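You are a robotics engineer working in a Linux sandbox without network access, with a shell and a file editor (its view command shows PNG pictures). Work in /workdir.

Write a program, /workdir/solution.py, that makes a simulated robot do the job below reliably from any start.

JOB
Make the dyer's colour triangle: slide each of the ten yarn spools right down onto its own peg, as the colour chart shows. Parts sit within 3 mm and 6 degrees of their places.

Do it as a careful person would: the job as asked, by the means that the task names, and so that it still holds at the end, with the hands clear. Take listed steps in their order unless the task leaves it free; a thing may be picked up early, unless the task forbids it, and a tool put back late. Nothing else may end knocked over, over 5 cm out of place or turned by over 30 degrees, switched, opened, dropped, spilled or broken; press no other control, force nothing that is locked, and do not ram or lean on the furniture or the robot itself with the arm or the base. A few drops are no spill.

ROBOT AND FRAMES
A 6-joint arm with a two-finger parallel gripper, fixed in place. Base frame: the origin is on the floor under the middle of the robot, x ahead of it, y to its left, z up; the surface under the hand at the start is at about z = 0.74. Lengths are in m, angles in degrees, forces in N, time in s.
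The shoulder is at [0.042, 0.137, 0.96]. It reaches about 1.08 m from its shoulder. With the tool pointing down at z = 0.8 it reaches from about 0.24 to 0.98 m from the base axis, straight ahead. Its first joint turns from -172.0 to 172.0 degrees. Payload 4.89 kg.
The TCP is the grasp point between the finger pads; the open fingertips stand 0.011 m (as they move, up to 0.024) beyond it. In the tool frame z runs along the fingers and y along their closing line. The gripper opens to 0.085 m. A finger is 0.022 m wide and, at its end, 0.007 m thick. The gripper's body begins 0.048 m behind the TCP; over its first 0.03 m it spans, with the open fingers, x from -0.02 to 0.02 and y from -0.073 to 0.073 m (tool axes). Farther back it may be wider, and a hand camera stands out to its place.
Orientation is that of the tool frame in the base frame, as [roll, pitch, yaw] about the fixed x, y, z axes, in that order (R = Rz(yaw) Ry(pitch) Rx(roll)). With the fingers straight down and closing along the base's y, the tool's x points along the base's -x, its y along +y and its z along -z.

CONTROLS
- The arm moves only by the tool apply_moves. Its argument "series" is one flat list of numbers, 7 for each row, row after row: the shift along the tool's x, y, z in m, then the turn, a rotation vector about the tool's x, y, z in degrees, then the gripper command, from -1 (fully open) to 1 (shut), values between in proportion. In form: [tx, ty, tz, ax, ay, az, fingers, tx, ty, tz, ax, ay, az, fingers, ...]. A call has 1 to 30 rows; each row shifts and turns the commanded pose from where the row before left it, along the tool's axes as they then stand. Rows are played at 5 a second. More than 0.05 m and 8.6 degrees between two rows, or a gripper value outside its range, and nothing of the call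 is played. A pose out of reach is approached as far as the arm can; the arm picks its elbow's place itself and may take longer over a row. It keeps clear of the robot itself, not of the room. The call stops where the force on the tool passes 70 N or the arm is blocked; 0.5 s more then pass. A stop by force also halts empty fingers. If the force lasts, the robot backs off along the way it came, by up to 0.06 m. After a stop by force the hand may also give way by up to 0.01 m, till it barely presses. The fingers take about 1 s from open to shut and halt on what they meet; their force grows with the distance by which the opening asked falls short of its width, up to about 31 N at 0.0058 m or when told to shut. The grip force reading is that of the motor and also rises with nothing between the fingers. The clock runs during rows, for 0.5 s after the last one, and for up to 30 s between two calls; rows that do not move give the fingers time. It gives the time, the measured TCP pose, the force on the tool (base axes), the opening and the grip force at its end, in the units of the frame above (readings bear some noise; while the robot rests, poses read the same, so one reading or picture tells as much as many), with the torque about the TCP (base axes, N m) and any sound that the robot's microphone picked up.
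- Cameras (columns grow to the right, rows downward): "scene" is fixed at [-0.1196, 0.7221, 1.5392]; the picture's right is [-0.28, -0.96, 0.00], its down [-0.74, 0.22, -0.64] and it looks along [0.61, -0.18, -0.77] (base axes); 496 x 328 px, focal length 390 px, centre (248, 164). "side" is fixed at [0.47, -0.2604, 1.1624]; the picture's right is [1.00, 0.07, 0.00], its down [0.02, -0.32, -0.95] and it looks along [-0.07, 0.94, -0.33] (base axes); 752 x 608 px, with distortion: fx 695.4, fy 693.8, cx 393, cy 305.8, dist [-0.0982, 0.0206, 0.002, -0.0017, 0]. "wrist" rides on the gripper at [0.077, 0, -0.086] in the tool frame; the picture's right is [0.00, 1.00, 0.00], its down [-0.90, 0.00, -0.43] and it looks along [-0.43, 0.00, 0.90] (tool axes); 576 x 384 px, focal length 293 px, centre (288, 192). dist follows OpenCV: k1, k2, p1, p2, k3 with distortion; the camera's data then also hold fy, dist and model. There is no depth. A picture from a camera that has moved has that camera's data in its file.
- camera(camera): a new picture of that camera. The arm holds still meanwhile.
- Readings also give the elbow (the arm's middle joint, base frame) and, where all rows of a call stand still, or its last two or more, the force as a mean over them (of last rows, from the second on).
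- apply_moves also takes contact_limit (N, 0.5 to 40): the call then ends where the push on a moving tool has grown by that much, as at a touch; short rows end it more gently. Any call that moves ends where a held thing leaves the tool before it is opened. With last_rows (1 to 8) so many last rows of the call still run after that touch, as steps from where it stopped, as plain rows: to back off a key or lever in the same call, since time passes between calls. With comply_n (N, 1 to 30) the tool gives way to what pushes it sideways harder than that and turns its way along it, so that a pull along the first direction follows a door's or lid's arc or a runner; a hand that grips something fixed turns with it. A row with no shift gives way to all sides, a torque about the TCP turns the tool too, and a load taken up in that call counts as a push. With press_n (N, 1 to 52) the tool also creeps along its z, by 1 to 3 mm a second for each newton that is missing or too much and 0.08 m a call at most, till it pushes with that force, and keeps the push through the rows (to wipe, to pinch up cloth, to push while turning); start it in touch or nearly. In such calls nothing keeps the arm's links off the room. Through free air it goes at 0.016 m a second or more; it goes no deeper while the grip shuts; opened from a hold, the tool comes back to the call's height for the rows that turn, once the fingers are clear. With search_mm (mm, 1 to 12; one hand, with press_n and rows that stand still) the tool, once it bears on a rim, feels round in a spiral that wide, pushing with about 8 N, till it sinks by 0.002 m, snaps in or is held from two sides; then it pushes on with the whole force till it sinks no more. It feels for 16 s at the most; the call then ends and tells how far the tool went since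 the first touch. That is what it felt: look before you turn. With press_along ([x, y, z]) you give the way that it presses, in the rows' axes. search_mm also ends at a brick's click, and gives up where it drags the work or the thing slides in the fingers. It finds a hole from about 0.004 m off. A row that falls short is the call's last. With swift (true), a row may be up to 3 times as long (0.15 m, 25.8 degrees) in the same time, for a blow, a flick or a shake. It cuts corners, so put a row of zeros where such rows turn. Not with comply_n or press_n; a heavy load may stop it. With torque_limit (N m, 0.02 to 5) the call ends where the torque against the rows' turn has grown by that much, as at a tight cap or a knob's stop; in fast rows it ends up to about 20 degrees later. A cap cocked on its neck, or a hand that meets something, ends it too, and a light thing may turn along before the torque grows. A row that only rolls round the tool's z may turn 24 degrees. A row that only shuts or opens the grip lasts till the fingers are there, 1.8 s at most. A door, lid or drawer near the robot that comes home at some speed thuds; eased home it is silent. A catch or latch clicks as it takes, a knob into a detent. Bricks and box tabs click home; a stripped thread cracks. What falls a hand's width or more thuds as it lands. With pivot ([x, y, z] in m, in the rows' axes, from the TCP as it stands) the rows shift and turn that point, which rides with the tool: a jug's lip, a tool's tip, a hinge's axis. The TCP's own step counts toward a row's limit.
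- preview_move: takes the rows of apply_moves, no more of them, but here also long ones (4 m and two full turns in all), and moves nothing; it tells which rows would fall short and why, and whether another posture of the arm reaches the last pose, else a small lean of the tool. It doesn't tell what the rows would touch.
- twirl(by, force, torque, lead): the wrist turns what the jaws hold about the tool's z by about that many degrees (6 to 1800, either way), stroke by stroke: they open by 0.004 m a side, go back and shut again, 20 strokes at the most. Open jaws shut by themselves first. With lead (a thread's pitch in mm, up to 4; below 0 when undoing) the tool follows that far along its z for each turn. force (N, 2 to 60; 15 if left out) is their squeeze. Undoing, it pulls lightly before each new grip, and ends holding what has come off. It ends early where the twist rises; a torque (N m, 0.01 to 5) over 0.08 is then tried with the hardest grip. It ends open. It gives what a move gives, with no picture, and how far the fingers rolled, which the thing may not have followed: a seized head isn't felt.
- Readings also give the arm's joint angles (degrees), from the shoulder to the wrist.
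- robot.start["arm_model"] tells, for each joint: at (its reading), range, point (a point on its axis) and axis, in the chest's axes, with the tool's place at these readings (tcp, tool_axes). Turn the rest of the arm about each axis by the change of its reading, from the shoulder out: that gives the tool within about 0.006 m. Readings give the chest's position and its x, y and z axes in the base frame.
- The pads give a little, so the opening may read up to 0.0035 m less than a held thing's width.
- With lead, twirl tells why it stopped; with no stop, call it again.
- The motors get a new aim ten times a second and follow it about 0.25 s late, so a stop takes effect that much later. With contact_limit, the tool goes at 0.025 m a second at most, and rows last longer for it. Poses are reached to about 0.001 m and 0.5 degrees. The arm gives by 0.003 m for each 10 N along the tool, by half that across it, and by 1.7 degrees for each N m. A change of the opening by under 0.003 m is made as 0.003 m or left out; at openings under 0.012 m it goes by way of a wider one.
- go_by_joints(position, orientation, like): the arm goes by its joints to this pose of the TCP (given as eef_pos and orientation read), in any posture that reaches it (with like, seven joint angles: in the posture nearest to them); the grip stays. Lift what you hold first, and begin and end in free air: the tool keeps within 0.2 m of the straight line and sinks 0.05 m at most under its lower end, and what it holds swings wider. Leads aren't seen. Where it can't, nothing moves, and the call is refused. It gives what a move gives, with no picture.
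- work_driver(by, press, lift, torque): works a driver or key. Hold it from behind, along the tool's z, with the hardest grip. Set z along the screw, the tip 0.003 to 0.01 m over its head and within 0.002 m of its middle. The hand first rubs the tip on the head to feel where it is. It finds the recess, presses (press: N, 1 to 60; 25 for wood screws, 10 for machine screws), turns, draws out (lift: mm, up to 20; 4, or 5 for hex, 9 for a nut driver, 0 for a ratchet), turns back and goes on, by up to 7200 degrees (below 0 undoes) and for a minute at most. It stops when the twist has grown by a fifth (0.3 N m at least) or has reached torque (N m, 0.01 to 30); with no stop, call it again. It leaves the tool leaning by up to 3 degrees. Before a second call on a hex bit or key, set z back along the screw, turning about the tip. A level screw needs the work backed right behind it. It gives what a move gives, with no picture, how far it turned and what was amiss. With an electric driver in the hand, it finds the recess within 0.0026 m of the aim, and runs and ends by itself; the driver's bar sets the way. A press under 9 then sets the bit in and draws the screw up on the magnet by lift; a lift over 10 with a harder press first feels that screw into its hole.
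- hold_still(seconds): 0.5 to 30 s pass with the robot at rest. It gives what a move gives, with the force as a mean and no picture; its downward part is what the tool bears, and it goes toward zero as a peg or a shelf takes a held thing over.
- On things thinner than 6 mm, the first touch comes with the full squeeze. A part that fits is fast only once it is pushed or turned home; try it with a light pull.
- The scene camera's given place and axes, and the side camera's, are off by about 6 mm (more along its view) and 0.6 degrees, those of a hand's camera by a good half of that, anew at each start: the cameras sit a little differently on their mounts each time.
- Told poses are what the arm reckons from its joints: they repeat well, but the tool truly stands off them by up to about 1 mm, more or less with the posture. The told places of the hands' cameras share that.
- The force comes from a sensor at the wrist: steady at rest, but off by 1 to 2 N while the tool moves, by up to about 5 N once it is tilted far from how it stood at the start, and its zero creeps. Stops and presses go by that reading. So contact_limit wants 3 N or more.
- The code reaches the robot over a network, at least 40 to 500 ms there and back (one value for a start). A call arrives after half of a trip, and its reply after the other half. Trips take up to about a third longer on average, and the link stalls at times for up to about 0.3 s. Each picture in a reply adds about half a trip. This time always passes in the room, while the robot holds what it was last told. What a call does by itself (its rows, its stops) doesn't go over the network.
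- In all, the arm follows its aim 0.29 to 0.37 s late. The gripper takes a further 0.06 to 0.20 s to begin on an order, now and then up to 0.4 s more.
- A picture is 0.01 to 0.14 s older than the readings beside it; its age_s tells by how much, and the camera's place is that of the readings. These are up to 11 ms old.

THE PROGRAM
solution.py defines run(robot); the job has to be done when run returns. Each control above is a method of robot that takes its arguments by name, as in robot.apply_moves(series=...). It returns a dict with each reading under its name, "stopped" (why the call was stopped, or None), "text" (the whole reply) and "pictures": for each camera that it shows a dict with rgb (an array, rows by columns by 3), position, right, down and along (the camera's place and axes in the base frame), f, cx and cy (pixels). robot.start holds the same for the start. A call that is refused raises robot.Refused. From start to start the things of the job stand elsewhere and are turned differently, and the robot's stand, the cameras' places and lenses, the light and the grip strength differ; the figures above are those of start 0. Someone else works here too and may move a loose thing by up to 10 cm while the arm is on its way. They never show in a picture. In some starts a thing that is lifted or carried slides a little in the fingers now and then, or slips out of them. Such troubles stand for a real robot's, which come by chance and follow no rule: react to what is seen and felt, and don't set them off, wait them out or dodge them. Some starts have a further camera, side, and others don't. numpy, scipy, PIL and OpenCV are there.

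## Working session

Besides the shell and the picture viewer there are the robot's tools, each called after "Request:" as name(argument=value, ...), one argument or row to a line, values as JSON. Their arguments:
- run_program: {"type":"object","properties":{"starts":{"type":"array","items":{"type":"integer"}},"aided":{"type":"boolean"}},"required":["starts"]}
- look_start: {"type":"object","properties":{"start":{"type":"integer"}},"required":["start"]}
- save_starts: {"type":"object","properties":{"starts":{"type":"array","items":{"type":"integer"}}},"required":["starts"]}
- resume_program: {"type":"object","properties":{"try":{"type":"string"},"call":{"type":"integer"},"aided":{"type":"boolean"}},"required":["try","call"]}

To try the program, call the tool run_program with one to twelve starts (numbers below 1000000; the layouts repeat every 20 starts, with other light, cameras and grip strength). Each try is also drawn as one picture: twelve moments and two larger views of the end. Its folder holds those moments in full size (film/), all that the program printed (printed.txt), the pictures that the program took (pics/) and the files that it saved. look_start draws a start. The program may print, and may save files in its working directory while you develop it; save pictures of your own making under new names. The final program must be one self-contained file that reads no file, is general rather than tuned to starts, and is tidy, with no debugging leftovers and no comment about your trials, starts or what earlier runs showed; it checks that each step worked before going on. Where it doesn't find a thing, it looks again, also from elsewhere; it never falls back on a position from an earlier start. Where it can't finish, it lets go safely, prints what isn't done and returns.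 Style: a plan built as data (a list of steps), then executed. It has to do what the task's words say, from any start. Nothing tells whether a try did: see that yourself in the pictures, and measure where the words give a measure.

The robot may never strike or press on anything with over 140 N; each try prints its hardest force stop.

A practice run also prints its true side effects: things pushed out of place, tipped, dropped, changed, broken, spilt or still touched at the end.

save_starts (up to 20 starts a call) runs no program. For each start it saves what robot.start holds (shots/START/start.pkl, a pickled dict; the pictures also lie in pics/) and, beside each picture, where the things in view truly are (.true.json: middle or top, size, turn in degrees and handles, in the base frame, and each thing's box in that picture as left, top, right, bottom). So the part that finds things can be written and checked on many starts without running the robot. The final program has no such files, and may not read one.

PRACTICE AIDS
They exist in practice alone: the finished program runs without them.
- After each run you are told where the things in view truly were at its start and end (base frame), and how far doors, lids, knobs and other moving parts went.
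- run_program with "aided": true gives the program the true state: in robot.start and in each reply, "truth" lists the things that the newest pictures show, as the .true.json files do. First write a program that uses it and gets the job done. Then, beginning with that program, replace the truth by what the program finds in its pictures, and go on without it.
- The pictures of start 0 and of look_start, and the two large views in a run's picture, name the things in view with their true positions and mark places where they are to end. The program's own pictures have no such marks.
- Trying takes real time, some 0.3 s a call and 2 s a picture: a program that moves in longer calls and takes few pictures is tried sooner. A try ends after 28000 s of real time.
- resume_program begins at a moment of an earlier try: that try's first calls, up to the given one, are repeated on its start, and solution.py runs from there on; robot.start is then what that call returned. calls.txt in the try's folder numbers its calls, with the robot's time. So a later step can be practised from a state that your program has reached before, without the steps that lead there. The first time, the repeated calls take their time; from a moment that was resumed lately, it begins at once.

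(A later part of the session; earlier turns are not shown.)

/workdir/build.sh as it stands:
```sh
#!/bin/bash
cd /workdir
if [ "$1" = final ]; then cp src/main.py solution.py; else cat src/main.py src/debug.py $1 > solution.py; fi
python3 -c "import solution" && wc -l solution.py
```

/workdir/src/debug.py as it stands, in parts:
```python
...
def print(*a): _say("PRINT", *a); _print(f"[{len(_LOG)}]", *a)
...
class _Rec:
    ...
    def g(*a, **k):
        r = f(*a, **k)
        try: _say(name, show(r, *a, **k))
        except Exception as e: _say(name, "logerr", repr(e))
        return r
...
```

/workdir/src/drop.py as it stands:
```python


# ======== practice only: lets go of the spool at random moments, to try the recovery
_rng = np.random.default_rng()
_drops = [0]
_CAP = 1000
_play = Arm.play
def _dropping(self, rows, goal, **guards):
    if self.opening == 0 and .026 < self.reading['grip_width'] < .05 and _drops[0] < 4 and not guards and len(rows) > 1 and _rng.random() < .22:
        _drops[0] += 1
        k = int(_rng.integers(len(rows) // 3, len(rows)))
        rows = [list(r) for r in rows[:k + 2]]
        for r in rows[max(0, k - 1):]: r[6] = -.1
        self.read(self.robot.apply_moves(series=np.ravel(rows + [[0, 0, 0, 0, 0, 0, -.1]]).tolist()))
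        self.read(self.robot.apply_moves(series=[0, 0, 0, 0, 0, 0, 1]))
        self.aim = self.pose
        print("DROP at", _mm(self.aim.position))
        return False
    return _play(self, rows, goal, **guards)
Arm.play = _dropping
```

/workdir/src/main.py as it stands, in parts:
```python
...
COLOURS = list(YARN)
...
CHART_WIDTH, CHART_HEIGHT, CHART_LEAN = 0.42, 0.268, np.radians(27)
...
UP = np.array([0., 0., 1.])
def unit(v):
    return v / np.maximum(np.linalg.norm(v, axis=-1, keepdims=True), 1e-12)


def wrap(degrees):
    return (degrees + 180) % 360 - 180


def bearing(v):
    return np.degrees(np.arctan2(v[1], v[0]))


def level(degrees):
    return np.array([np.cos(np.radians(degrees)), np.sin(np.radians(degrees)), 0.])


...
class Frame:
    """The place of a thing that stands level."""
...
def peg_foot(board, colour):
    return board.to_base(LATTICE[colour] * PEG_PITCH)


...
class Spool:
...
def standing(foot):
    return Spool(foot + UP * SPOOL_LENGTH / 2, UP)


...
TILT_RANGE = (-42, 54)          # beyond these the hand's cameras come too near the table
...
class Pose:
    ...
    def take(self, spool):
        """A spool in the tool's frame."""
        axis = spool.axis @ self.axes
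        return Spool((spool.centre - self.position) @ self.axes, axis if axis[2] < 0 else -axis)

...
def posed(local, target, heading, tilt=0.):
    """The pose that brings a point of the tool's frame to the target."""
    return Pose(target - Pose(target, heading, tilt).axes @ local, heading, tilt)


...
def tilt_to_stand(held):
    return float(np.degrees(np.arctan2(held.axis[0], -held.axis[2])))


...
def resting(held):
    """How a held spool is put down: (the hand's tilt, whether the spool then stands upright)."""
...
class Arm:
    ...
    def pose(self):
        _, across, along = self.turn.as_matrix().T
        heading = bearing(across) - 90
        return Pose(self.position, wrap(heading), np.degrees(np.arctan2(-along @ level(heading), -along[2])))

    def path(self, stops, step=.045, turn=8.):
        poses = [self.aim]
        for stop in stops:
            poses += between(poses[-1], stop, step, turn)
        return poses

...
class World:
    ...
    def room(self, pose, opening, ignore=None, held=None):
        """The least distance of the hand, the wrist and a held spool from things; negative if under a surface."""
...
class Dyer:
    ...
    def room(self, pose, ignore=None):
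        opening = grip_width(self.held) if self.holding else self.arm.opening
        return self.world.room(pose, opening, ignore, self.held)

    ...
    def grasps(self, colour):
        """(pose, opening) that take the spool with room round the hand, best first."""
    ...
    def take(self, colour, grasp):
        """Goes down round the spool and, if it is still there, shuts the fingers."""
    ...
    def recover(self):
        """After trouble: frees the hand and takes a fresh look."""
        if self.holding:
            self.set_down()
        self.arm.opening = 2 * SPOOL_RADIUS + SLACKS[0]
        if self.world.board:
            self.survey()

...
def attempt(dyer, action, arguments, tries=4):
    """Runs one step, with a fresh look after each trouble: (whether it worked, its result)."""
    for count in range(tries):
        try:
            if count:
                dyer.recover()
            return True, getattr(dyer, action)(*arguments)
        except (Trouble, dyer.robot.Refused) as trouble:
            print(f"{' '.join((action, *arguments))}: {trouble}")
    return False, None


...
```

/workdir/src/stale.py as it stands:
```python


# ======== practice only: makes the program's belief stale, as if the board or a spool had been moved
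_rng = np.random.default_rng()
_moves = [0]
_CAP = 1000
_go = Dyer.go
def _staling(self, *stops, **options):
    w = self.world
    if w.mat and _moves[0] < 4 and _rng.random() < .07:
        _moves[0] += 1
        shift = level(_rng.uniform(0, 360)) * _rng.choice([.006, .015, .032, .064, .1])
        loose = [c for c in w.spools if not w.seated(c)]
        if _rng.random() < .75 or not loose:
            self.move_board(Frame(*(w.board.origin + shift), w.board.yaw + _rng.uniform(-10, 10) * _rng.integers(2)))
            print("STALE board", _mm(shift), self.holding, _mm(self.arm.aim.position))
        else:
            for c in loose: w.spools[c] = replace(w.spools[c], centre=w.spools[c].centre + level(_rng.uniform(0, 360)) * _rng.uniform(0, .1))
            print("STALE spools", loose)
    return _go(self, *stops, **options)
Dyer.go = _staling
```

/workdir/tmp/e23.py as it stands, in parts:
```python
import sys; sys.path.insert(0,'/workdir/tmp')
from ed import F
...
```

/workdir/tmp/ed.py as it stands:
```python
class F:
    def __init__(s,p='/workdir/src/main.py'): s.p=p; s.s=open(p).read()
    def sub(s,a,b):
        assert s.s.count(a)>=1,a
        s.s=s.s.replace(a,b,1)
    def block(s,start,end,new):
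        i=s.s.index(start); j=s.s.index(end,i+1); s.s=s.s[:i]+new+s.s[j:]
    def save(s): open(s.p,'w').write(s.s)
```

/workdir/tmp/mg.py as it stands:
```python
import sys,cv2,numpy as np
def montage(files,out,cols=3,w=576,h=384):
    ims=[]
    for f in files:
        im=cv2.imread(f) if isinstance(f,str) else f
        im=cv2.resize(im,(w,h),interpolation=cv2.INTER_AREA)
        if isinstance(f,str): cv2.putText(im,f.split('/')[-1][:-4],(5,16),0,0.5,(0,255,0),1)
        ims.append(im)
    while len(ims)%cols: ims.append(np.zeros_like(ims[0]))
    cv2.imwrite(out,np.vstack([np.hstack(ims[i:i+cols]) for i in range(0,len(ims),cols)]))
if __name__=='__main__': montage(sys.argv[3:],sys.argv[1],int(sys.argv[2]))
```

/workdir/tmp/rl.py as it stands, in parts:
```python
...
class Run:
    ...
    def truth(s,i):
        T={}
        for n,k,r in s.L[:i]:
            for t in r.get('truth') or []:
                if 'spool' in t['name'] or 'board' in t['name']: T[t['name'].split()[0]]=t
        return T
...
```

```bash
cd /workdir && cat > tmp/e24.py <<'E'
import sys; sys.path.insert(0,'/workdir/tmp')
from ed import F
f=F()
f.sub('''            if count:
                dyer.recover()''','''            if count or dyer.holding:
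                dyer.recover()''')
f.sub("except (Trouble, dyer.robot.Refused) as trouble:","except (Trouble, dyer.robot.Refused, ValueError, cv2.error) as trouble:")
f.save()
f=F('/workdir/src/stale.py')
f.sub("_moves[0] < 4 and _rng.random() < .07","_moves[0] < 2 and _rng.random() < .03")
f.save()
f=F('/workdir/src/drop.py')
f.sub("_CAP = 1000","_CAP = 1500")
f.save()
E
python3 tmp/e24.py; ./build.sh "src/stale.py src/drop.py"
```

```text
1504 solution.py
```

Request:
run_program(
  starts=[0,1,2,4,5,6,7,10,13,19],
  aided=true,
)

```text
start 0: the program ran to its end; ended at 409 s after 320 calls; force stops 0; side effects: none; picture: runs/014_start0/film.png
truly, at the start (base frame, m): triangle peg board middle [0.501, 0.593, 0.776], turned -45.0 degrees; yellow yarn spool middle [0.665, 0.346, 0.772], turned -3.0 degrees; gold yarn spool middle [0.231, 0.764, 0.772], turned 96.0 degrees; green yarn spool middle [0.703, 0.475, 0.772], turned 65.0 degrees; orange yarn spool middle [0.388, 0.859, 0.772], turned -85.0 degrees; brown yarn spool middle [0.686, 0.537, 0.772], turned 108.0 degrees; teal yarn spool middle [0.352, 0.713, 0.772], turned 133.0 degrees; red yarn spool middle [0.577, 0.383, 0.772], turned 123.0 degrees; pink yarn spool middle [0.336, 0.831, 0.772], turned -114.0 degrees; purple yarn spool middle [0.279, 0.668, 0.772], turned 135.0 degrees; blue yarn spool middle [0.626, 0.449, 0.772], turned -149.0 degrees
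truly, at the end (base frame, m): triangle peg board middle [0.501, 0.593, 0.776], turned -45.0 degrees; yellow yarn spool middle [0.562, 0.653, 0.79], turned 13.0 degrees; gold yarn spool middle [0.5, 0.637, 0.79], turned 75.0 degrees; green yarn spool middle [0.546, 0.592, 0.79], turned 78.0 degrees; orange yarn spool middle [0.439, 0.62, 0.79], turned 55.0 degrees; brown yarn spool middle [0.484, 0.575, 0.79], turned 120.0 degrees; teal yarn spool middle [0.529, 0.531, 0.79], turned 121.0 degrees; red yarn spool middle [0.377, 0.604, 0.79], turned 147.0 degrees; pink yarn spool middle [0.422, 0.558, 0.79], turned -130.0 degrees; purple yarn spool middle [0.467, 0.513, 0.79], turned 116.0 degrees; blue yarn spool middle [0.512, 0.468, 0.79], turned -142.0 degrees; black work board middle [0.499, 0.59, 0.744], turned -45.0 degrees; standing colour chart middle [0.689, 0.782, 0.873], turned -45.0 degrees
[28] STALE board [35.8, 53.0, 0.0] yellow [665.7, 346.6, 783.3]
[104] DROP at [444.8, 628.9, 862.8]
[104] place orange: the orange spool left the fingers
[183] STALE board [-54.6, -33.3, 0.0] None [484.0, 575.0, 864.4]
[195] DROP at [407.6, 514.2, 1166.9]
[195] place teal: the teal spool left the fingers
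[240] DROP at [376.0, 718.0, 862.3]
[240] place pink: the pink spool left the fingers
[253] DROP at [429.7, 567.5, 863.7]
[253] place pink: the pink spool left the fingers
[320] All ten spools sit on their pegs.

start 1: the program ran to its end; ended at 459 s after 379 calls; force stops 0; side effects: none; picture: runs/014_start1/film.png
truly, at the start (base frame, m): triangle peg board middle [0.43, 0.522, 0.776], turned -45.0 degrees; yellow yarn spool middle [0.587, 0.308, 0.772], turned 10.0 degrees; gold yarn spool middle [0.192, 0.664, 0.772], turned 149.0 degrees; green yarn spool middle [0.678, 0.37, 0.772], turned -65.0 degrees; orange yarn spool middle [0.375, 0.707, 0.772], turned -77.0 degrees; brown yarn spool middle [0.622, 0.45, 0.772], turned 174.0 degrees; teal yarn spool middle [0.283, 0.665, 0.772], turned -151.0 degrees; red yarn spool middle [0.506, 0.301, 0.772], turned -40.0 degrees; pink yarn spool middle [0.291, 0.78, 0.772], turned -106.0 degrees; purple yarn spool middle [0.209, 0.598, 0.772], turned 135.0 degrees; blue yarn spool middle [0.548, 0.373, 0.772], turned -48.0 degrees
truly, at the end (base frame, m): triangle peg board middle [0.431, 0.522, 0.776], turned -45.0 degrees; yellow yarn spool middle [0.492, 0.584, 0.79], turned -84.0 degrees; gold yarn spool middle [0.43, 0.568, 0.79], turned 127.0 degrees; green yarn spool middle [0.476, 0.522, 0.79], turned 78.0 degrees; orange yarn spool middle [0.368, 0.551, 0.79], turned -117.0 degrees; brown yarn spool middle [0.414, 0.506, 0.79], turned -165.0 degrees; teal yarn spool middle [0.459, 0.461, 0.79], turned -171.0 degrees; red yarn spool middle [0.306, 0.534, 0.79], turned -11.0 degrees; pink yarn spool middle [0.352, 0.489, 0.79], turned -121.0 degrees; purple yarn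 spool middle [0.397, 0.444, 0.79], turned 112.0 degrees; blue yarn spool middle [0.442, 0.399, 0.79], turned -72.0 degrees; black work board middle [0.428, 0.52, 0.744], turned -45.0 degrees; standing colour chart middle [0.619, 0.71, 0.873], turned -45.0 degrees
[30] DROP at [490.9, 582.9, 849.2]
[30] place yellow: the yellow spool left the fingers
[53] STALE spools ['pink', 'teal', 'blue', 'brown', 'purple', 'orange', 'red', 'green']
[61] place green: the green spool left the fingers
[62] STALE spools ['pink', 'teal', 'blue', 'brown', 'purple', 'orange', 'red']
[76] DROP at [474.7, 521.3, 847.8]
[76] place green: the green spool left the fingers
[169] DROP at [374.4, 561.0, 862.6]
[169] place orange: the orange spool left the fingers
[280] DROP at [441.6, 398.3, 848.6]
[280] place blue: the blue spool left the fingers
[379] All ten spools sit on their pegs.

start 2: the program ran to its end; ended at 435 s after 327 calls; force stops 0; side effects: none; picture: runs/014_start2/film.png
truly, at the start (base frame, m): triangle peg board middle [0.623, 0.007, 0.776], turned -90.0 degrees; yellow yarn spool middle [0.588, -0.324, 0.772], turned -41.0 degrees; gold yarn spool middle [0.48, 0.379, 0.763], turned -25.0 degrees; green yarn spool middle [0.675, -0.278, 0.772], turned 26.0 degrees; orange yarn spool middle [0.707, 0.228, 0.772], turned 155.0 degrees; brown yarn spool middle [0.703, -0.202, 0.772], turned -126.0 degrees; teal yarn spool middle [0.619, 0.212, 0.772], turned 164.0 degrees; red yarn spool middle [0.52, -0.203, 0.772], turned -85.0 degrees; pink yarn spool middle [0.699, 0.292, 0.772], turned -163.0 degrees; purple yarn spool middle [0.519, 0.217, 0.772], turned 90.0 degrees; blue yarn spool middle [0.62, -0.198, 0.772], turned -11.0 degrees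; black work board middle [0.62, 0.007, 0.744], turned -90.0 degrees; standing colour chart middle [0.896, 0.01, 0.873], turned -90.0 degrees
truly, at the end (base frame, m): triangle peg board middle [0.623, 0.007, 0.776], turned -90.0 degrees; yellow yarn spool middle [0.71, 0.007, 0.79], turned -36.0 degrees; gold yarn spool middle [0.654, 0.04, 0.79], turned -60.0 degrees; green yarn spool middle [0.654, -0.025, 0.79], turned 73.0 degrees; orange yarn spool middle [0.599, 0.071, 0.79], turned 120.0 degrees; brown yarn spool middle [0.599, 0.007, 0.79], turned -108.0 degrees; teal yarn spool middle [0.599, -0.057, 0.79], turned 139.0 degrees; red yarn spool middle [0.544, 0.103, 0.79], turned 150.0 degrees; pink yarn spool middle [0.543, 0.039, 0.79], turned 179.0 degrees; purple yarn spool middle [0.543, -0.025, 0.79], turned 66.0 degrees; blue yarn spool middle [0.543, -0.089, 0.79], turned -3.0 degrees; black work board middle [0.62, 0.007, 0.744], turned -90.0 degrees; standing colour chart middle [0.896, 0.01, 0.873], turned -90.0 degrees
[28] DROP at [689.4, -73.7, 863.1]
[28] place yellow: the yellow spool left the fingers
[41] DROP at [680.9, -92.5, 862.9]
[41] place yellow: the yellow spool left the fingers
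[86] DROP at [665.5, -23.5, 862.4]
[86] place green: the green spool left the fingers
[117] DROP at [599.4, 72.0, 848.7]
[117] place orange: the orange spool left the fingers
[190] STALE spools ['blue', 'purple', 'pink', 'red']
[198] place red: the red spool left the fingers
[236] STALE board [-2.1, -5.6, 0.0] None [543.1, 103.4, 800.6]
[327] All ten spools sit on their pegs.

start 4: the program ran to its end; ended at 482 s after 378 calls; force stops 0; side effects: none; picture: runs/014_start4/film.png
truly, at the start (base frame, m): triangle peg board middle [0.489, 0.443, 0.776], turned -124.0 degrees; yellow yarn spool middle [0.665, 0.205, 0.772], turned -3.0 degrees; gold yarn spool middle [0.231, 0.598, 0.772], turned 85.0 degrees; green yarn spool middle [0.704, 0.269, 0.772], turned -116.0 degrees; orange yarn spool middle [0.415, 0.692, 0.772], turned 78.0 degrees; brown yarn spool middle [0.757, 0.387, 0.772], turned 20.0 degrees; teal yarn spool middle [0.354, 0.594, 0.772], turned -151.0 degrees; red yarn spool middle [0.576, 0.23, 0.772], turned -40.0 degrees; pink yarn spool middle [0.354, 0.726, 0.772], turned -15.0 degrees; purple yarn spool middle [0.279, 0.527, 0.772], turned 135.0 degrees; blue yarn spool middle [0.626, 0.284, 0.772], turned 147.0 degrees; black work board middle [0.499, 0.449, 0.744], turned -45.0 degrees
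truly, at the end (base frame, m): triangle peg board middle [0.489, 0.443, 0.776], turned -124.0 degrees; yellow yarn spool middle [0.561, 0.394, 0.79], turned 15.0 degrees; gold yarn spool middle [0.533, 0.452, 0.79], turned 56.0 degrees; green yarn spool middle [0.497, 0.399, 0.79], turned -98.0 degrees; orange yarn spool middle [0.505, 0.51, 0.79], turned 62.0 degrees; brown yarn spool middle [0.469, 0.457, 0.79], turned 37.0 degrees; teal yarn spool middle [0.433, 0.403, 0.79], turned -168.0 degrees; red yarn spool middle [0.477, 0.567, 0.79], turned 20.0 degrees; pink yarn spool middle [0.441, 0.515, 0.79], turned -124.0 degrees; purple yarn spool middle [0.405, 0.461, 0.79], turned 122.0 degrees; blue yarn spool middle [0.369, 0.408, 0.79], turned 170.0 degrees; black work board middle [0.499, 0.449, 0.744], turned -45.0 degrees; standing colour chart middle [0.687, 0.648, 0.873], turned -44.0 degrees
[28] DROP at [484.3, 576.4, 863.5]
[28] place red: the red spool left the fingers
[53] STALE board [-14.6, 3.4, 0.0] None [481.1, 297.1, 834.2]
[83] DROP at [470.2, 580.6, 863.6]
[83] place red: the red spool left the fingers
[90] STALE board [22.8, 59.8, 0.0] None [443.6, 431.9, 1167.6]
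[105] DROP at [474.2, 527.9, 1142.6]
[105] place red: the red spool left the fingers
[226] DROP at [440.9, 514.1, 848.1]
[226] place pink: the pink spool left the fingers
[378] All ten spools sit on their pegs.

start 5: the program ran to its end; ended at 386 s after 310 calls; force stops 0; side effects: none; picture: runs/014_start5/film.png
truly, at the start (base frame, m): triangle peg board middle [0.623, 0.215, 0.776], turned -90.0 degrees; yellow yarn spool middle [0.589, -0.109, 0.772], turned 69.0 degrees; gold yarn spool middle [0.565, 0.505, 0.772], turned 127.0 degrees; green yarn spool middle [0.661, -0.067, 0.772], turned 105.0 degrees; orange yarn spool middle [0.715, 0.385, 0.772], turned -122.0 degrees; brown yarn spool middle [0.717, 0.009, 0.772], turned 94.0 degrees; teal yarn spool middle [0.62, 0.42, 0.772], turned 164.0 degrees; red yarn spool middle [0.539, 0.023, 0.772], turned -68.0 degrees; pink yarn spool middle [0.705, 0.481, 0.772], turned -79.0 degrees; purple yarn spool middle [0.531, 0.414, 0.772], turned -91.0 degrees; blue yarn spool middle [0.62, 0.01, 0.772], turned -11.0 degrees; blue tie-dyed t-shirt middle [0.622, -0.354, 0.772], its own corners (two of the hem, then the upper outer ends) [[0.701, -0.349, 0.741], [0.629, -0.358, 0.741], [0.573, -0.256, 0.741], [0.677, -0.431, 0.741]], the middle of its top edge [0.538, -0.332, 0.745], 20% lying open
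truly, at the end (base frame, m): triangle peg board middle [0.624, 0.215, 0.776], turned -90.0 degrees; yellow yarn spool middle [0.711, 0.216, 0.79], turned 96.0 degrees; gold yarn spool middle [0.655, 0.247, 0.79], turned 106.0 degrees; green yarn spool middle [0.655, 0.184, 0.79], turned 122.0 degrees; orange yarn spool middle [0.599, 0.279, 0.79], turned -119.0 degrees; brown yarn spool middle [0.599, 0.216, 0.79], turned 119.0 degrees; teal yarn spool middle [0.6, 0.151, 0.79], turned 161.0 degrees; red yarn spool middle [0.544, 0.311, 0.79], turned -1.0 degrees; pink yarn spool middle [0.544, 0.247, 0.79], turned -89.0 degrees; purple yarn spool middle [0.544, 0.183, 0.79], turned -111.0 degrees; blue yarn spool middle [0.544, 0.12, 0.79], turned 1.0 degrees; black work board middle [0.62, 0.215, 0.744], turned -90.0 degrees; standing colour chart middle [0.89, 0.215, 0.873], turned -90.0 degrees
[53] STALE board [43.8, -46.7, 0.0] None [662.7, -67.4, 862.0]
[88] DROP at [599.0, 279.2, 862.4]
[88] place orange: the orange spool left the fingers
[104] STALE board [15.8, 27.8, 0.0] brown [611.0, 219.4, 862.0]
[140] DROP at [555.0, 316.5, 860.0]
[140] place red: the red spool left the fingers
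[190] DROP at [610.7, 153.7, 862.8]
[190] place teal: the teal spool left the fingers
[212] DROP at [613.7, 165.3, 861.7]
[212] place teal: the teal spool left the fingers
[310] All ten spools sit on their pegs.

start 6: the program ran to its end; ended at 387 s after 274 calls; force stops 0; side effects: none; picture: runs/014_start6/film.png
truly, at the start (base frame, m): triangle peg board middle [0.501, 0.522, 0.776], turned -45.0 degrees; yellow yarn spool middle [0.665, 0.276, 0.772], turned -3.0 degrees; gold yarn spool middle [0.221, 0.713, 0.772], turned -125.0 degrees; green yarn spool middle [0.723, 0.369, 0.772], turned -174.0 degrees; orange yarn spool middle [0.428, 0.704, 0.772], turned 48.0 degrees; brown yarn spool middle [0.686, 0.467, 0.772], turned 108.0 degrees; teal yarn spool middle [0.354, 0.665, 0.772], turned -151.0 degrees; red yarn spool middle [0.576, 0.301, 0.772], turned -40.0 degrees; pink yarn spool middle [0.383, 0.774, 0.772], turned -130.0 degrees; purple yarn spool middle [0.295, 0.588, 0.772], turned -124.0 degrees; blue yarn spool middle [0.643, 0.339, 0.772], turned -69.0 degrees; black work board middle [0.499, 0.52, 0.744], turned -45.0 degrees
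truly, at the end (base frame, m): triangle peg board middle [0.501, 0.523, 0.776], turned -45.0 degrees; yellow yarn spool middle [0.562, 0.584, 0.79], turned 82.0 degrees; gold yarn spool middle [0.5, 0.568, 0.79], turned -150.0 degrees; green yarn spool middle [0.546, 0.522, 0.79], turned -158.0 degrees; orange yarn spool middle [0.438, 0.55, 0.79], turned 41.0 degrees; brown yarn spool middle [0.484, 0.506, 0.79], turned 119.0 degrees; teal yarn spool middle [0.529, 0.461, 0.79], turned 143.0 degrees; red yarn spool middle [0.377, 0.534, 0.79], turned -14.0 degrees; pink yarn spool middle [0.422, 0.489, 0.79], turned -145.0 degrees; purple yarn spool middle [0.467, 0.444, 0.79], turned -144.0 degrees; blue yarn spool middle [0.512, 0.399, 0.79], turned -59.0 degrees; black work board middle [0.499, 0.52, 0.744], turned -45.0 degrees; standing colour chart middle [0.689, 0.71, 0.873], turned -45.0 degrees
[38] STALE board [-15.1, -28.2, 0.0] None [562.1, 583.1, 802.4]
[122] DROP at [528.6, 461.3, 850.9]
[122] place teal: the teal spool left the fingers
[144] DROP at [610.6, 341.6, 863.2]
[144] place teal: the teal spool left the fingers
[235] STALE board [6.0, -0.4, 0.0] None [382.2, 774.8, 862.7]
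[274] All ten spools sit on their pegs.

start 7: the program ran to its end; ended at 592 s after 427 calls; force stops 0; side effects: none; picture: runs/014_start7/film.png
truly, at the start (base frame, m): triangle peg board middle [0.536, 0.416, 0.776], turned -45.0 degrees; yellow yarn spool middle [0.7, 0.17, 0.772], turned -3.0 degrees; gold yarn spool middle [0.255, 0.598, 0.772], turned 146.0 degrees; green yarn spool middle [0.749, 0.234, 0.772], turned -152.0 degrees; orange yarn spool middle [0.481, 0.601, 0.772], turned -77.0 degrees; brown yarn spool middle [0.747, 0.356, 0.772], turned 126.0 degrees; teal yarn spool middle [0.356, 0.552, 0.772], turned -111.0 degrees; red yarn spool middle [0.612, 0.194, 0.772], turned -40.0 degrees; pink yarn spool middle [0.445, 0.67, 0.772], turned 131.0 degrees; purple yarn spool middle [0.315, 0.491, 0.772], turned 135.0 degrees; blue yarn spool middle [0.679, 0.269, 0.772], turned 34.0 degrees; black work board middle [0.534, 0.414, 0.744], turned -45.0 degrees; standing colour chart middle [0.738, 0.599, 0.873], turned -46.0 degrees
truly, at the end (base frame, m): triangle peg board middle [0.536, 0.416, 0.776], turned -45.0 degrees; yellow yarn spool middle [0.648, 0.548, 0.772], turned 9.0 degrees; gold yarn spool middle [0.536, 0.461, 0.79], turned 119.0 degrees; green yarn spool middle [0.582, 0.415, 0.79], turned -134.0 degrees; orange yarn spool middle [0.474, 0.444, 0.79], turned -86.0 degrees; brown yarn spool middle [0.519, 0.399, 0.79], turned 138.0 degrees; teal yarn spool middle [0.564, 0.353, 0.79], turned -153.0 degrees; red yarn spool middle [0.412, 0.427, 0.79], turned -12.0 degrees; pink yarn spool middle [0.457, 0.382, 0.79], turned 114.0 degrees; purple yarn spool middle [0.503, 0.337, 0.79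], turned 111.0 degrees; blue yarn spool middle [0.548, 0.291, 0.79], turned 40.0 degrees; black work board middle [0.534, 0.414, 0.744], turned -45.0 degrees; standing colour chart middle [0.738, 0.599, 0.873], turned -46.0 degrees
[21] STALE spools ['yellow', 'blue', 'orange', 'teal', 'pink', 'gold', 'green', 'red', 'purple', 'brown']
[26] place yellow: the yellow spool was not between the fingers
[41] DROP at [597.0, 476.7, 849.0]
[41] place yellow: the yellow spool left the fingers
[53] place yellow: there is no room to take the yellow spool
[65] place yellow: there is no room to take the yellow spool
[109] DROP at [564.8, 354.3, 849.6]
[109] place teal: the teal spool left the fingers
[124] STALE board [30.9, -8.3, 0.0] None [576.0, 356.4, 862.3]
[151] DROP at [565.1, 353.2, 848.4]
[151] place teal: the teal spool left the fingers
[217] DROP at [481.8, 489.0, 864.0]
[217] place orange: the orange spool left the fingers
[321] place yellow: there is no room to take the yellow spool
[333] place yellow: there is no room to take the yellow spool
[345] place yellow: there is no room to take the yellow spool
[357] place yellow: there is no room to take the yellow spool
[378] place yellow: there is no room to take the yellow spool
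[390] place yellow: there is no room to take the yellow spool
[402] place yellow: there is no room to take the yellow spool
[414] place yellow: there is no room to take the yellow spool
[427] Not done: yellow not seen on their pegs.

start 10: the program ran to its end; ended at 442 s after 355 calls; force stops 0; side effects: none; picture: runs/014_start10/film.png
truly, at the start (base frame, m): triangle peg board middle [0.623, 0.015, 0.776], turned -90.0 degrees; yellow yarn spool middle [0.575, -0.277, 0.772], turned -67.0 degrees; gold yarn spool middle [0.516, 0.433, 0.763], turned 51.0 degrees; green yarn spool middle [0.675, -0.27, 0.772], turned 26.0 degrees; orange yarn spool middle [0.704, 0.228, 0.772], turned 56.0 degrees; brown yarn spool middle [0.715, -0.155, 0.772], turned 63.0 degrees; teal yarn spool middle [0.62, 0.22, 0.772], turned 164.0 degrees; red yarn spool middle [0.523, -0.178, 0.772], turned 111.0 degrees; pink yarn spool middle [0.675, 0.3, 0.772], turned -159.0 degrees; purple yarn spool middle [0.52, 0.225, 0.772], turned 90.0 degrees; blue yarn spool middle [0.649, -0.186, 0.772], turned 71.0 degrees; black work board middle [0.62, 0.015, 0.744], turned -90.0 degrees; standing colour chart middle [0.89, 0.015, 0.873], turned -90.0 degrees
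truly, at the end (base frame, m): triangle peg board middle [0.624, 0.015, 0.776], turned -90.0 degrees; yellow yarn spool middle [0.71, 0.015, 0.79], turned -40.0 degrees; gold yarn spool middle [0.655, 0.048, 0.79], turned 12.0 degrees; green yarn spool middle [0.656, -0.017, 0.79], turned -2.0 degrees; orange yarn spool middle [0.599, 0.079, 0.79], turned -100.0 degrees; brown yarn spool middle [0.6, 0.015, 0.79], turned 80.0 degrees; teal yarn spool middle [0.6, -0.049, 0.79], turned 132.0 degrees; red yarn spool middle [0.545, 0.111, 0.79], turned 142.0 degrees; pink yarn spool middle [0.544, 0.047, 0.79], turned -178.0 degrees; purple yarn spool middle [0.545, -0.017, 0.79], turned 172.0 degrees; blue yarn spool middle [0.545, -0.081, 0.79], turned 74.0 degrees; black work board middle [0.62, 0.015, 0.744], turned -90.0 degrees; standing colour chart middle [0.89, 0.015, 0.873], turned -90.0 degrees
[46] DROP at [656.5, -17.1, 847.5]
[46] place green: the green spool left the fingers
[98] DROP at [600.8, 79.1, 848.0]
[98] place orange: the orange spool left the fingers
[148] STALE board [15.3, 28.1, 0.0] teal [611.8, -50.7, 862.6]
[245] DROP at [545.9, -16.7, 848.1]
[245] place purple: the purple spool left the fingers
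[326] DROP at [621.4, 163.4, 862.6]
[326] place gold: the gold spool left the fingers
[355] All ten spools sit on their pegs.

start 13: the program ran to its end; ended at 333 s after 284 calls; force stops 0; side effects: none; picture: runs/014_start13/film.png
truly, at the start (base frame, m): triangle peg board middle [0.624, 0.215, 0.776], turned -90.0 degrees; yellow yarn spool middle [0.586, -0.119, 0.772], turned -144.0 degrees; gold yarn spool middle [0.565, 0.594, 0.756], turned 178.0 degrees; green yarn spool middle [0.675, -0.07, 0.772], turned 26.0 degrees; orange yarn spool middle [0.715, 0.385, 0.772], turned -122.0 degrees; brown yarn spool middle [0.715, -0.011, 0.772], turned -155.0 degrees; teal yarn spool middle [0.614, 0.44, 0.772], turned -165.0 degrees; red yarn spool middle [0.54, 0.021, 0.772], turned 71.0 degrees; pink yarn spool middle [0.702, 0.506, 0.772], turned 180.0 degrees; purple yarn spool middle [0.52, 0.425, 0.772], turned 90.0 degrees; blue yarn spool middle [0.62, 0.01, 0.772], turned -11.0 degrees; black work board middle [0.62, 0.215, 0.744], turned -90.0 degrees; standing colour chart middle [0.89, 0.215, 0.873], turned -90.0 degrees
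truly, at the end (base frame, m): triangle peg board middle [0.624, 0.215, 0.776], turned -90.0 degrees; yellow yarn spool middle [0.711, 0.215, 0.79], turned -146.0 degrees; gold yarn spool middle [0.656, 0.247, 0.79], turned 123.0 degrees; green yarn spool middle [0.656, 0.183, 0.79], turned 64.0 degrees; orange yarn spool middle [0.6, 0.279, 0.79], turned -137.0 degrees; brown yarn spool middle [0.6, 0.215, 0.79], turned -134.0 degrees; teal yarn spool middle [0.601, 0.151, 0.79], turned 174.0 degrees; red yarn spool middle [0.545, 0.311, 0.79], turned 98.0 degrees; pink yarn spool middle [0.545, 0.247, 0.79], turned 168.0 degrees; purple yarn spool middle [0.545, 0.183, 0.79], turned 69.0 degrees; blue yarn spool middle [0.545, 0.119, 0.79], turned 1.0 degrees; black work board middle [0.62, 0.215, 0.744], turned -90.0 degrees; standing colour chart middle [0.89, 0.215, 0.873], turned -90.0 degrees
[26] STALE board [-5.7, 1.8, 0.0] yellow [586.5, -119.8, 783.8]
[28] DROP at [722.1, 218.1, 862.8]
[28] place yellow: the yellow spool left the fingers
[41] DROP at [722.3, 217.8, 863.3]
[41] place yellow: the yellow spool left the fingers
[70] DROP at [666.0, 185.7, 863.0]
[70] place green: the green spool left the fingers
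[99] DROP at [609.6, 283.1, 862.9]
[99] place orange: the orange spool left the fingers
[116] STALE board [6.0, 0.2, 0.0] None [600.1, 279.5, 802.3]
[284] All ten spools sit on their pegs.

start 19: the program ran to its end; ended at 608 s after 445 calls; force stops 0; side effects: none; picture: runs/014_start19/film.png
truly, at the start (base frame, m): triangle peg board middle [0.536, 0.558, 0.776], turned -45.0 degrees; yellow yarn spool middle [0.742, 0.31, 0.772], turned 140.0 degrees; gold yarn spool middle [0.29, 0.721, 0.772], turned 172.0 degrees; green yarn spool middle [0.75, 0.444, 0.772], turned -85.0 degrees; orange yarn spool middle [0.434, 0.817, 0.772], turned -79.0 degrees; brown yarn spool middle [0.721, 0.502, 0.772], turned 108.0 degrees; teal yarn spool middle [0.389, 0.7, 0.772], turned -151.0 degrees; red yarn spool middle [0.612, 0.336, 0.772], turned -40.0 degrees; pink yarn spool middle [0.371, 0.795, 0.772], turned -114.0 degrees; purple yarn spool middle [0.316, 0.651, 0.772], turned -19.0 degrees; blue yarn spool middle [0.668, 0.429, 0.772], turned 114.0 degrees; black work board middle [0.534, 0.555, 0.744], turned -45.0 degrees
truly, at the end (base frame, m): triangle peg board middle [0.537, 0.558, 0.776], turned -45.0 degrees; yellow yarn spool middle [0.659, 0.67, 0.77], turned 103.0 degrees; gold yarn spool middle [0.536, 0.602, 0.79], turned 172.0 degrees; green yarn spool middle [0.581, 0.557, 0.79], turned -71.0 degrees; orange yarn spool middle [0.474, 0.585, 0.79], turned -92.0 degrees; brown yarn spool middle [0.52, 0.541, 0.79], turned 119.0 degrees; teal yarn spool middle [0.564, 0.495, 0.79], turned -148.0 degrees; red yarn spool middle [0.413, 0.569, 0.79], turned -81.0 degrees; pink yarn spool middle [0.457, 0.523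, 0.79], turned -131.0 degrees; purple yarn spool middle [0.503, 0.479, 0.79], turned -39.0 degrees; blue yarn spool middle [0.548, 0.434, 0.79], turned 117.0 degrees; black work board middle [0.534, 0.555, 0.744], turned -45.0 degrees; standing colour chart middle [0.725, 0.746, 0.873], turned -45.0 degrees
[31] DROP at [597.6, 618.4, 848.3]
[31] place yellow: the yellow spool left the fingers
[43] place yellow: there is no room to take the yellow spool
[55] place yellow: there is no room to take the yellow spool
[67] place yellow: there is no room to take the yellow spool
[75] place gold: the gold spool was not between the fingers
[136] DROP at [573.1, 502.9, 863.7]
[136] place teal: the teal spool left the fingers
[140] STALE board [-98.6, 16.9, 0.0] None [494.5, 514.5, 1167.5]
[173] place teal: the teal spool was not between the fingers
[218] DROP at [474.0, 508.9, 862.5]
[218] place red: the red spool left the fingers
[224] STALE board [92.5, 38.0, 0.0] None [551.1, 405.4, 862.2]
[229] place red: the red spool was not between the fingers
[267] DROP at [557.8, 439.2, 863.5]
[267] place blue: the blue spool left the fingers
[339] place yellow: there is no room to take the yellow spool
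[351] place yellow: there is no room to take the yellow spool
[363] place yellow: there is no room to take the yellow spool
[375] place yellow: there is no room to take the yellow spool
[396] place yellow: there is no room to take the yellow spool
[408] place yellow: there is no room to take the yellow spool
[420] place yellow: there is no room to take the yellow spool
[432] place yellow: there is no room to take the yellow spool
[445] Not done: yellow not seen on their pegs.
```

```bash
cd /workdir && grep "approach ('yellow'\|find_chart\|find_mat" runs/014_start7/log.txt | head -8 | cut -c1-200; grep "approach ('yellow'\|find_chart\|find_mat" runs/014_start19/log.txt | head -8 | cut -c1-200; grep "fit_outlines\|preview" runs/014_start7/log.txt | head -6 | cut -c1-200;  grep "fit_outlines\|preview" runs/014_start19/log.txt | head -8| cut -c1-200; python3 - <<'E'
import sys; sys.path.insert(0,'/workdir/tmp')
from rl import *
from mg import montage
ims=[]
for st,a,b in ((7,45,54),(19,35,44)):
    R=Run(f'/workdir/runs/014_start{st}')
    ims+=[R.file[i] for i in R.file if a<=i<b][:3]
    T=R.truth(b); print(T['yellow'])
    print([t for n,k,r in R.L for t in r.get('truth') or [] if 'chart' in t['name']][0])
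montage(ims,'tmp/b1.png',3)
E
```

```text
[18] find_mat ([536.4, 412.4, 748.8], (135.25))
[18] find_chart (9.1, [669.4, 528.4, 739.8], 316)
[21] approach ('yellow', ([700.3, 169.0, 771.8], [0.0, 0.0, 1.0]), ([0.0, 0.0, 12.0], 0, 0, 52.2, 28.6), 'true', ([0.7, 0.17, 0.772], 0, -3.0))
[29] find_chart (7.9, [669.4, 528.0, 739.8], 314)
[32] approach ('yellow', ([700.3, 169.3, 771.8], [0.0, 0.0, 1.0]), ([0.0, 0.0, 12.0], 30, 0, 52.2, 20.6), 'true', ([0.7, 0.17, 0.772], 0, -3.0))
[44] find_chart (8.0, [669.5, 528.3, 739.8], 314)
[53] approach ('yellow', ([648.1, 548.4, 770.0], [0.01, 0.63, 0.78]), None, 'true', ([0.647, 0.549, 0.772], 141, 10.0))
[56] find_chart (7.9, [669.2, 528.3, 739.7], 314)
[19] find_mat ([536.8, 554.3, 748.4], (135.25))
[19] find_chart (9.1, [654.8, 675.3, 739.4], 316)
[22] approach ('yellow', ([742.1, 310.6, 771.4], [0.0, 0.0, 1.0]), ([0.0, -0.0, 12.0], 0, 0, 52.2, 44.8), 'true', ([0.742, 0.31, 0.772], 0, 140.0))
[34] find_chart (8.3, [655.1, 675.2, 739.2], 316)
[43] approach ('yellow', ([659.3, 669.3, 769.0], [0.35, 0.35, 0.87]), None, 'true', ([0.658, 0.669, 0.77], 150, 104.0))
[46] find_chart (8.3, [655.1, 675.5, 739.2], 316)
[55] approach ('yellow', ([659.2, 669.2, 769.3], [0.35, 0.35, 0.87]), None, 'true', ([0.658, 0.669, 0.77], 150, 104.0))
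[58] find_chart (8.3, [655.1, 675.1, 739.1], 316)
[44] fit_outlines (1, ([654.1, 553.3, 756.4], [0.41, 0.91, 0.0]), 0.83)
[47] fit_outlines (1, ([653.4, 553.4, 756.4], [0.32, 0.95, 0.0]), 0.86)
[53] fit_outlines (3, ([648.1, 548.4, 770.0], [0.01, 0.63, 0.78]), 0.93)
[53] fit_outlines (3, ([652.3, 550.9, 756.4], [0.25, 0.97, 0.0]), 0.67)
[56] fit_outlines (1, ([654.5, 553.5, 756.3], [0.35, 0.94, 0.0]), 0.81)
[59] fit_outlines (1, ([653.6, 553.7, 756.3], [0.32, 0.95, 0.0]), 0.87)
[10] preview would fall short: row 1 (row 1: joint 3 at its end (1 is at the shoulder); short by 0.016 m and 0.0 degrees; another posture of the arm reaches the last pose)
[34] fit_outlines (1, ([665.4, 674.7, 755.8], [0.7, 0.72, 0.0]), 0.82)
[37] fit_outlines (1, ([664.4, 674.9, 755.8], [0.7, 0.71, 0.0]), 0.87)
[43] fit_outlines (3, ([659.3, 669.3, 768.5], [0.35, 0.35, 0.87]), 0.95)
[43] fit_outlines (3, ([662.9, 673.3, 755.8], [0.69, 0.72, 0.0]), 0.69)
[46] fit_outlines (1, ([664.6, 675.2, 755.8], [0.72, 0.69, 0.0]), 0.83)
[49] fit_outlines (1, ([664.9, 675.2, 755.8], [0.7, 0.71, 0.0]), 0.87)
[55] fit_outlines (3, ([659.2, 669.2, 768.7], [0.35, 0.35, 0.87]), 0.95)
{'name': 'yellow yarn spool', 'centre': [0.647, 0.549, 0.772], 'size': [0.034, 0.032, 0.046], 'yaw': 10.0, 'tilt': 141, 'foot_top_z': [0.742, 0.802]}
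{'name': 'standing colour chart', 'centre': [0.738, 0.599, 0.873], 'size': [0.42, 0.193, 0.265], 'yaw': -46.0, 'tilt': 0, 'foot_top_z': [0.74, 1.005]}
{'name': 'yellow yarn spool', 'centre': [0.658, 0.669, 0.77], 'size': [0.034, 0.032, 0.046], 'yaw': 104.0, 'tilt': 150, 'foot_top_z': [0.739, 0.802]}
{'name': 'standing colour chart', 'centre': [0.725, 0.746, 0.873], 'size': [0.42, 0.193, 0.265], 'yaw': -45.0, 'tilt': 0, 'foot_top_z': [0.74, 1.005]}
```

View /workdir/tmp/b1.png

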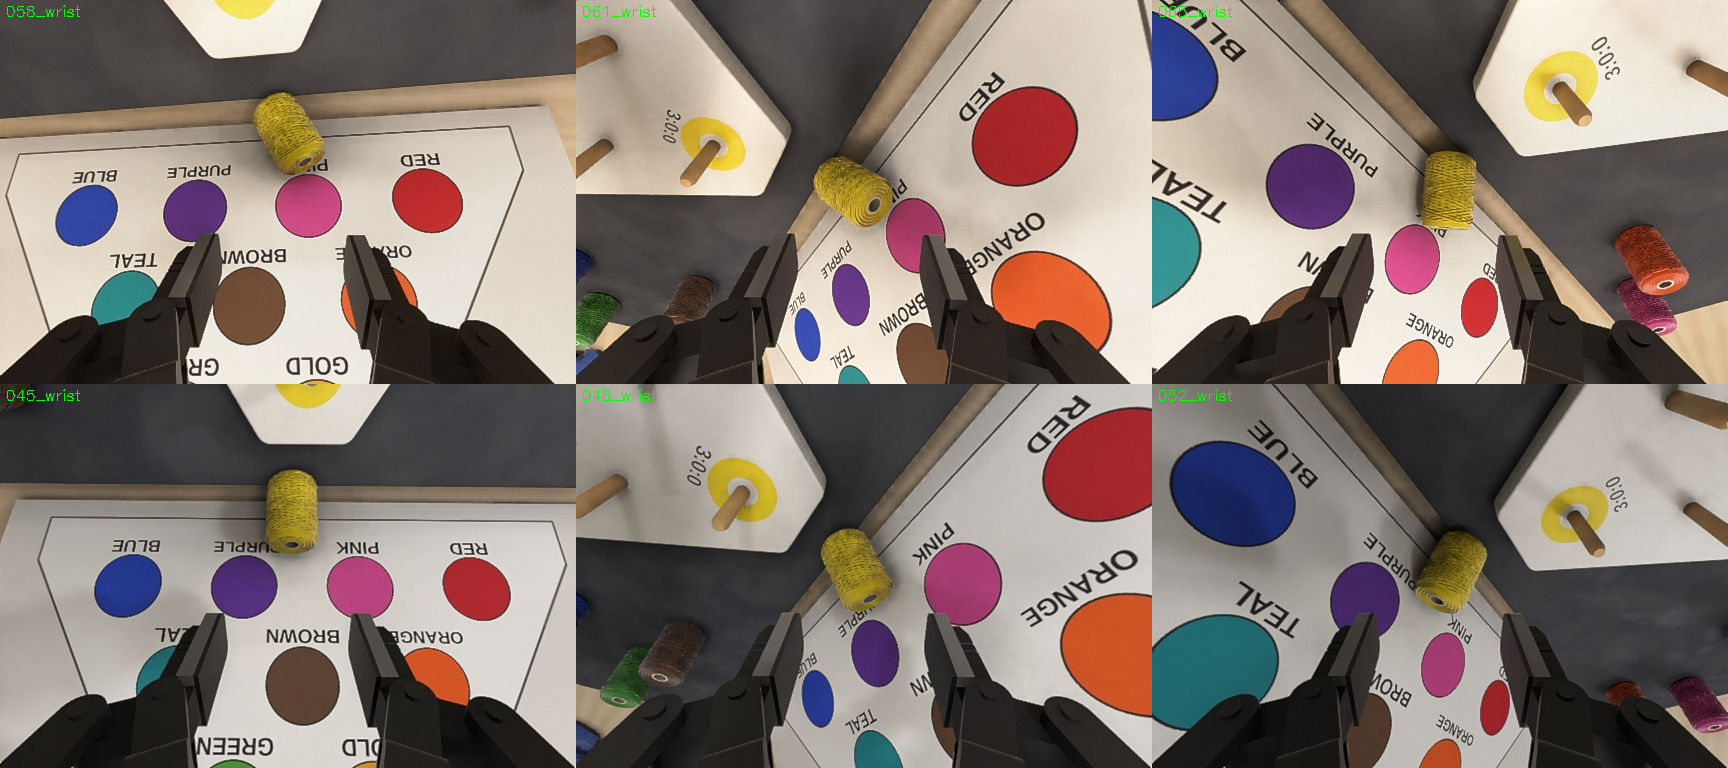

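```bash
cd /workdir && cat > tmp/e25.py <<'E'
import sys; sys.path.insert(0,'/workdir/tmp')
from ed import F
f=F()
f.block('''        grips = []
        for turn, shift in product((0, 180)''','''        if spool.axis[2] < .2:''','''        grips, free_side = [], unit(UP - spool.axis * spool.axis[2])
        depths = ((.006, 0, 0), (.012, 0, 1), (.013, .006, 5))     # TCP short of the axis, off it to the free side, cost
        for turn, shift, (short, aside, cost) in product((0, 180), (0, -.008, .008, -.015, .015, -.02, .02), depths):
            heading, aim = bearing(spool.axis) + turn, spool.centre + spool.axis * shift + free_side * aside
            along = np.degrees(np.arctan2(spool.axis @ level(heading), spool.axis[2]))
            grips += [(posed(UP * short, aim, heading, tilt), cost + 100 * abs(shift))
                      for tilt in (along, -40, -36, -20, 0, 20, 40, 50, 54) if TILT_RANGE[0] <= tilt <= TILT_RANGE[1]]
''')
f.sub('''            if lowest > -.008:
                yield''','''            if lowest > -.008 and pose.take(spool).centre[2] < .024:
                yield''')
f.sub("z - CHART_HEIGHT], 0).min() - .006)","z - CHART_HEIGHT], 0).min() - .002)")
f.save()
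E
python3 tmp/e25.py; cat > tmp/geo2.py <<'E'
import sys,time; sys.path.insert(0,'/workdir/src')
from main import *
D=Dyer.__new__(Dyer); D.failed_grasps=[]
for board,mat,chart,s in ((Frame(.519,.398,.7667,-45),Frame(.5364,.4124,.7487,135.25),Frame(.6694,.5283,.7397,314),Spool(np.array([.6481,.5484,.770]),unit(np.array([.01,.63,.78])))),
  (Frame(.519,.540,.7664,-45),Frame(.5368,.5543,.7484,135.25),Frame(.6551,.6752,.7394,316),Spool(np.array([.6593,.6693,.769]),unit(np.array([.35,.35,.87]))))):
  for seated in (0,1):
    W=D.world=World(); W.board,W.mat,W.chart=board,mat,chart; W.spools['yellow']=s
    if seated:
        for c in COLOURS[1:]: W.spools[c]=standing(peg_foot(board,c))
    t=time.time(); g=D.grasps('yellow'); print(len(g),round(time.time()-t,1))
    for p,o in g[:4]: h=p.take(s); print('  ',round(wrap(p.heading-bearing(p.position))),p.tilt,o,(h.centre*1000).round(1),round(tilt_to_stand(h)),resting(h),round(W.room(p,o,'yellow')*1000,1))
E
python3 tmp/geo2.py
```

```text
0 0.7
0 1.0
36 0.4
   0 0 0.052199999999999996 [-5.2 -0.  16. ] -30 (np.float64(-29.637127287993046), True) 4.8
   0 0 0.052199999999999996 [-9.2 -0.   9. ] -30 (np.float64(-29.637127287993046), True) 5.1
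   0 0 0.0442 [-5.2 -0.  16. ] -30 (np.float64(-29.637127287993046), True) 4.8
   0 0 0.052199999999999996 [-1.3 -0.  22.9] -30 (np.float64(-29.637127287993046), True) 4.4
27 0.5
   0 0 0.052199999999999996 [-5.2 -0.  16. ] -30 (np.float64(-29.637127287993046), True) 4.8
   0 0 0.052199999999999996 [-9.2 -0.   9. ] -30 (np.float64(-29.637127287993046), True) 5.1
   0 0 0.0442 [-5.2 -0.  16. ] -30 (np.float64(-29.637127287993046), True) 4.8
   0 0 0.052199999999999996 [-1.3 -0.  22.9] -30 (np.float64(-29.637127287993046), True) 4.4
```

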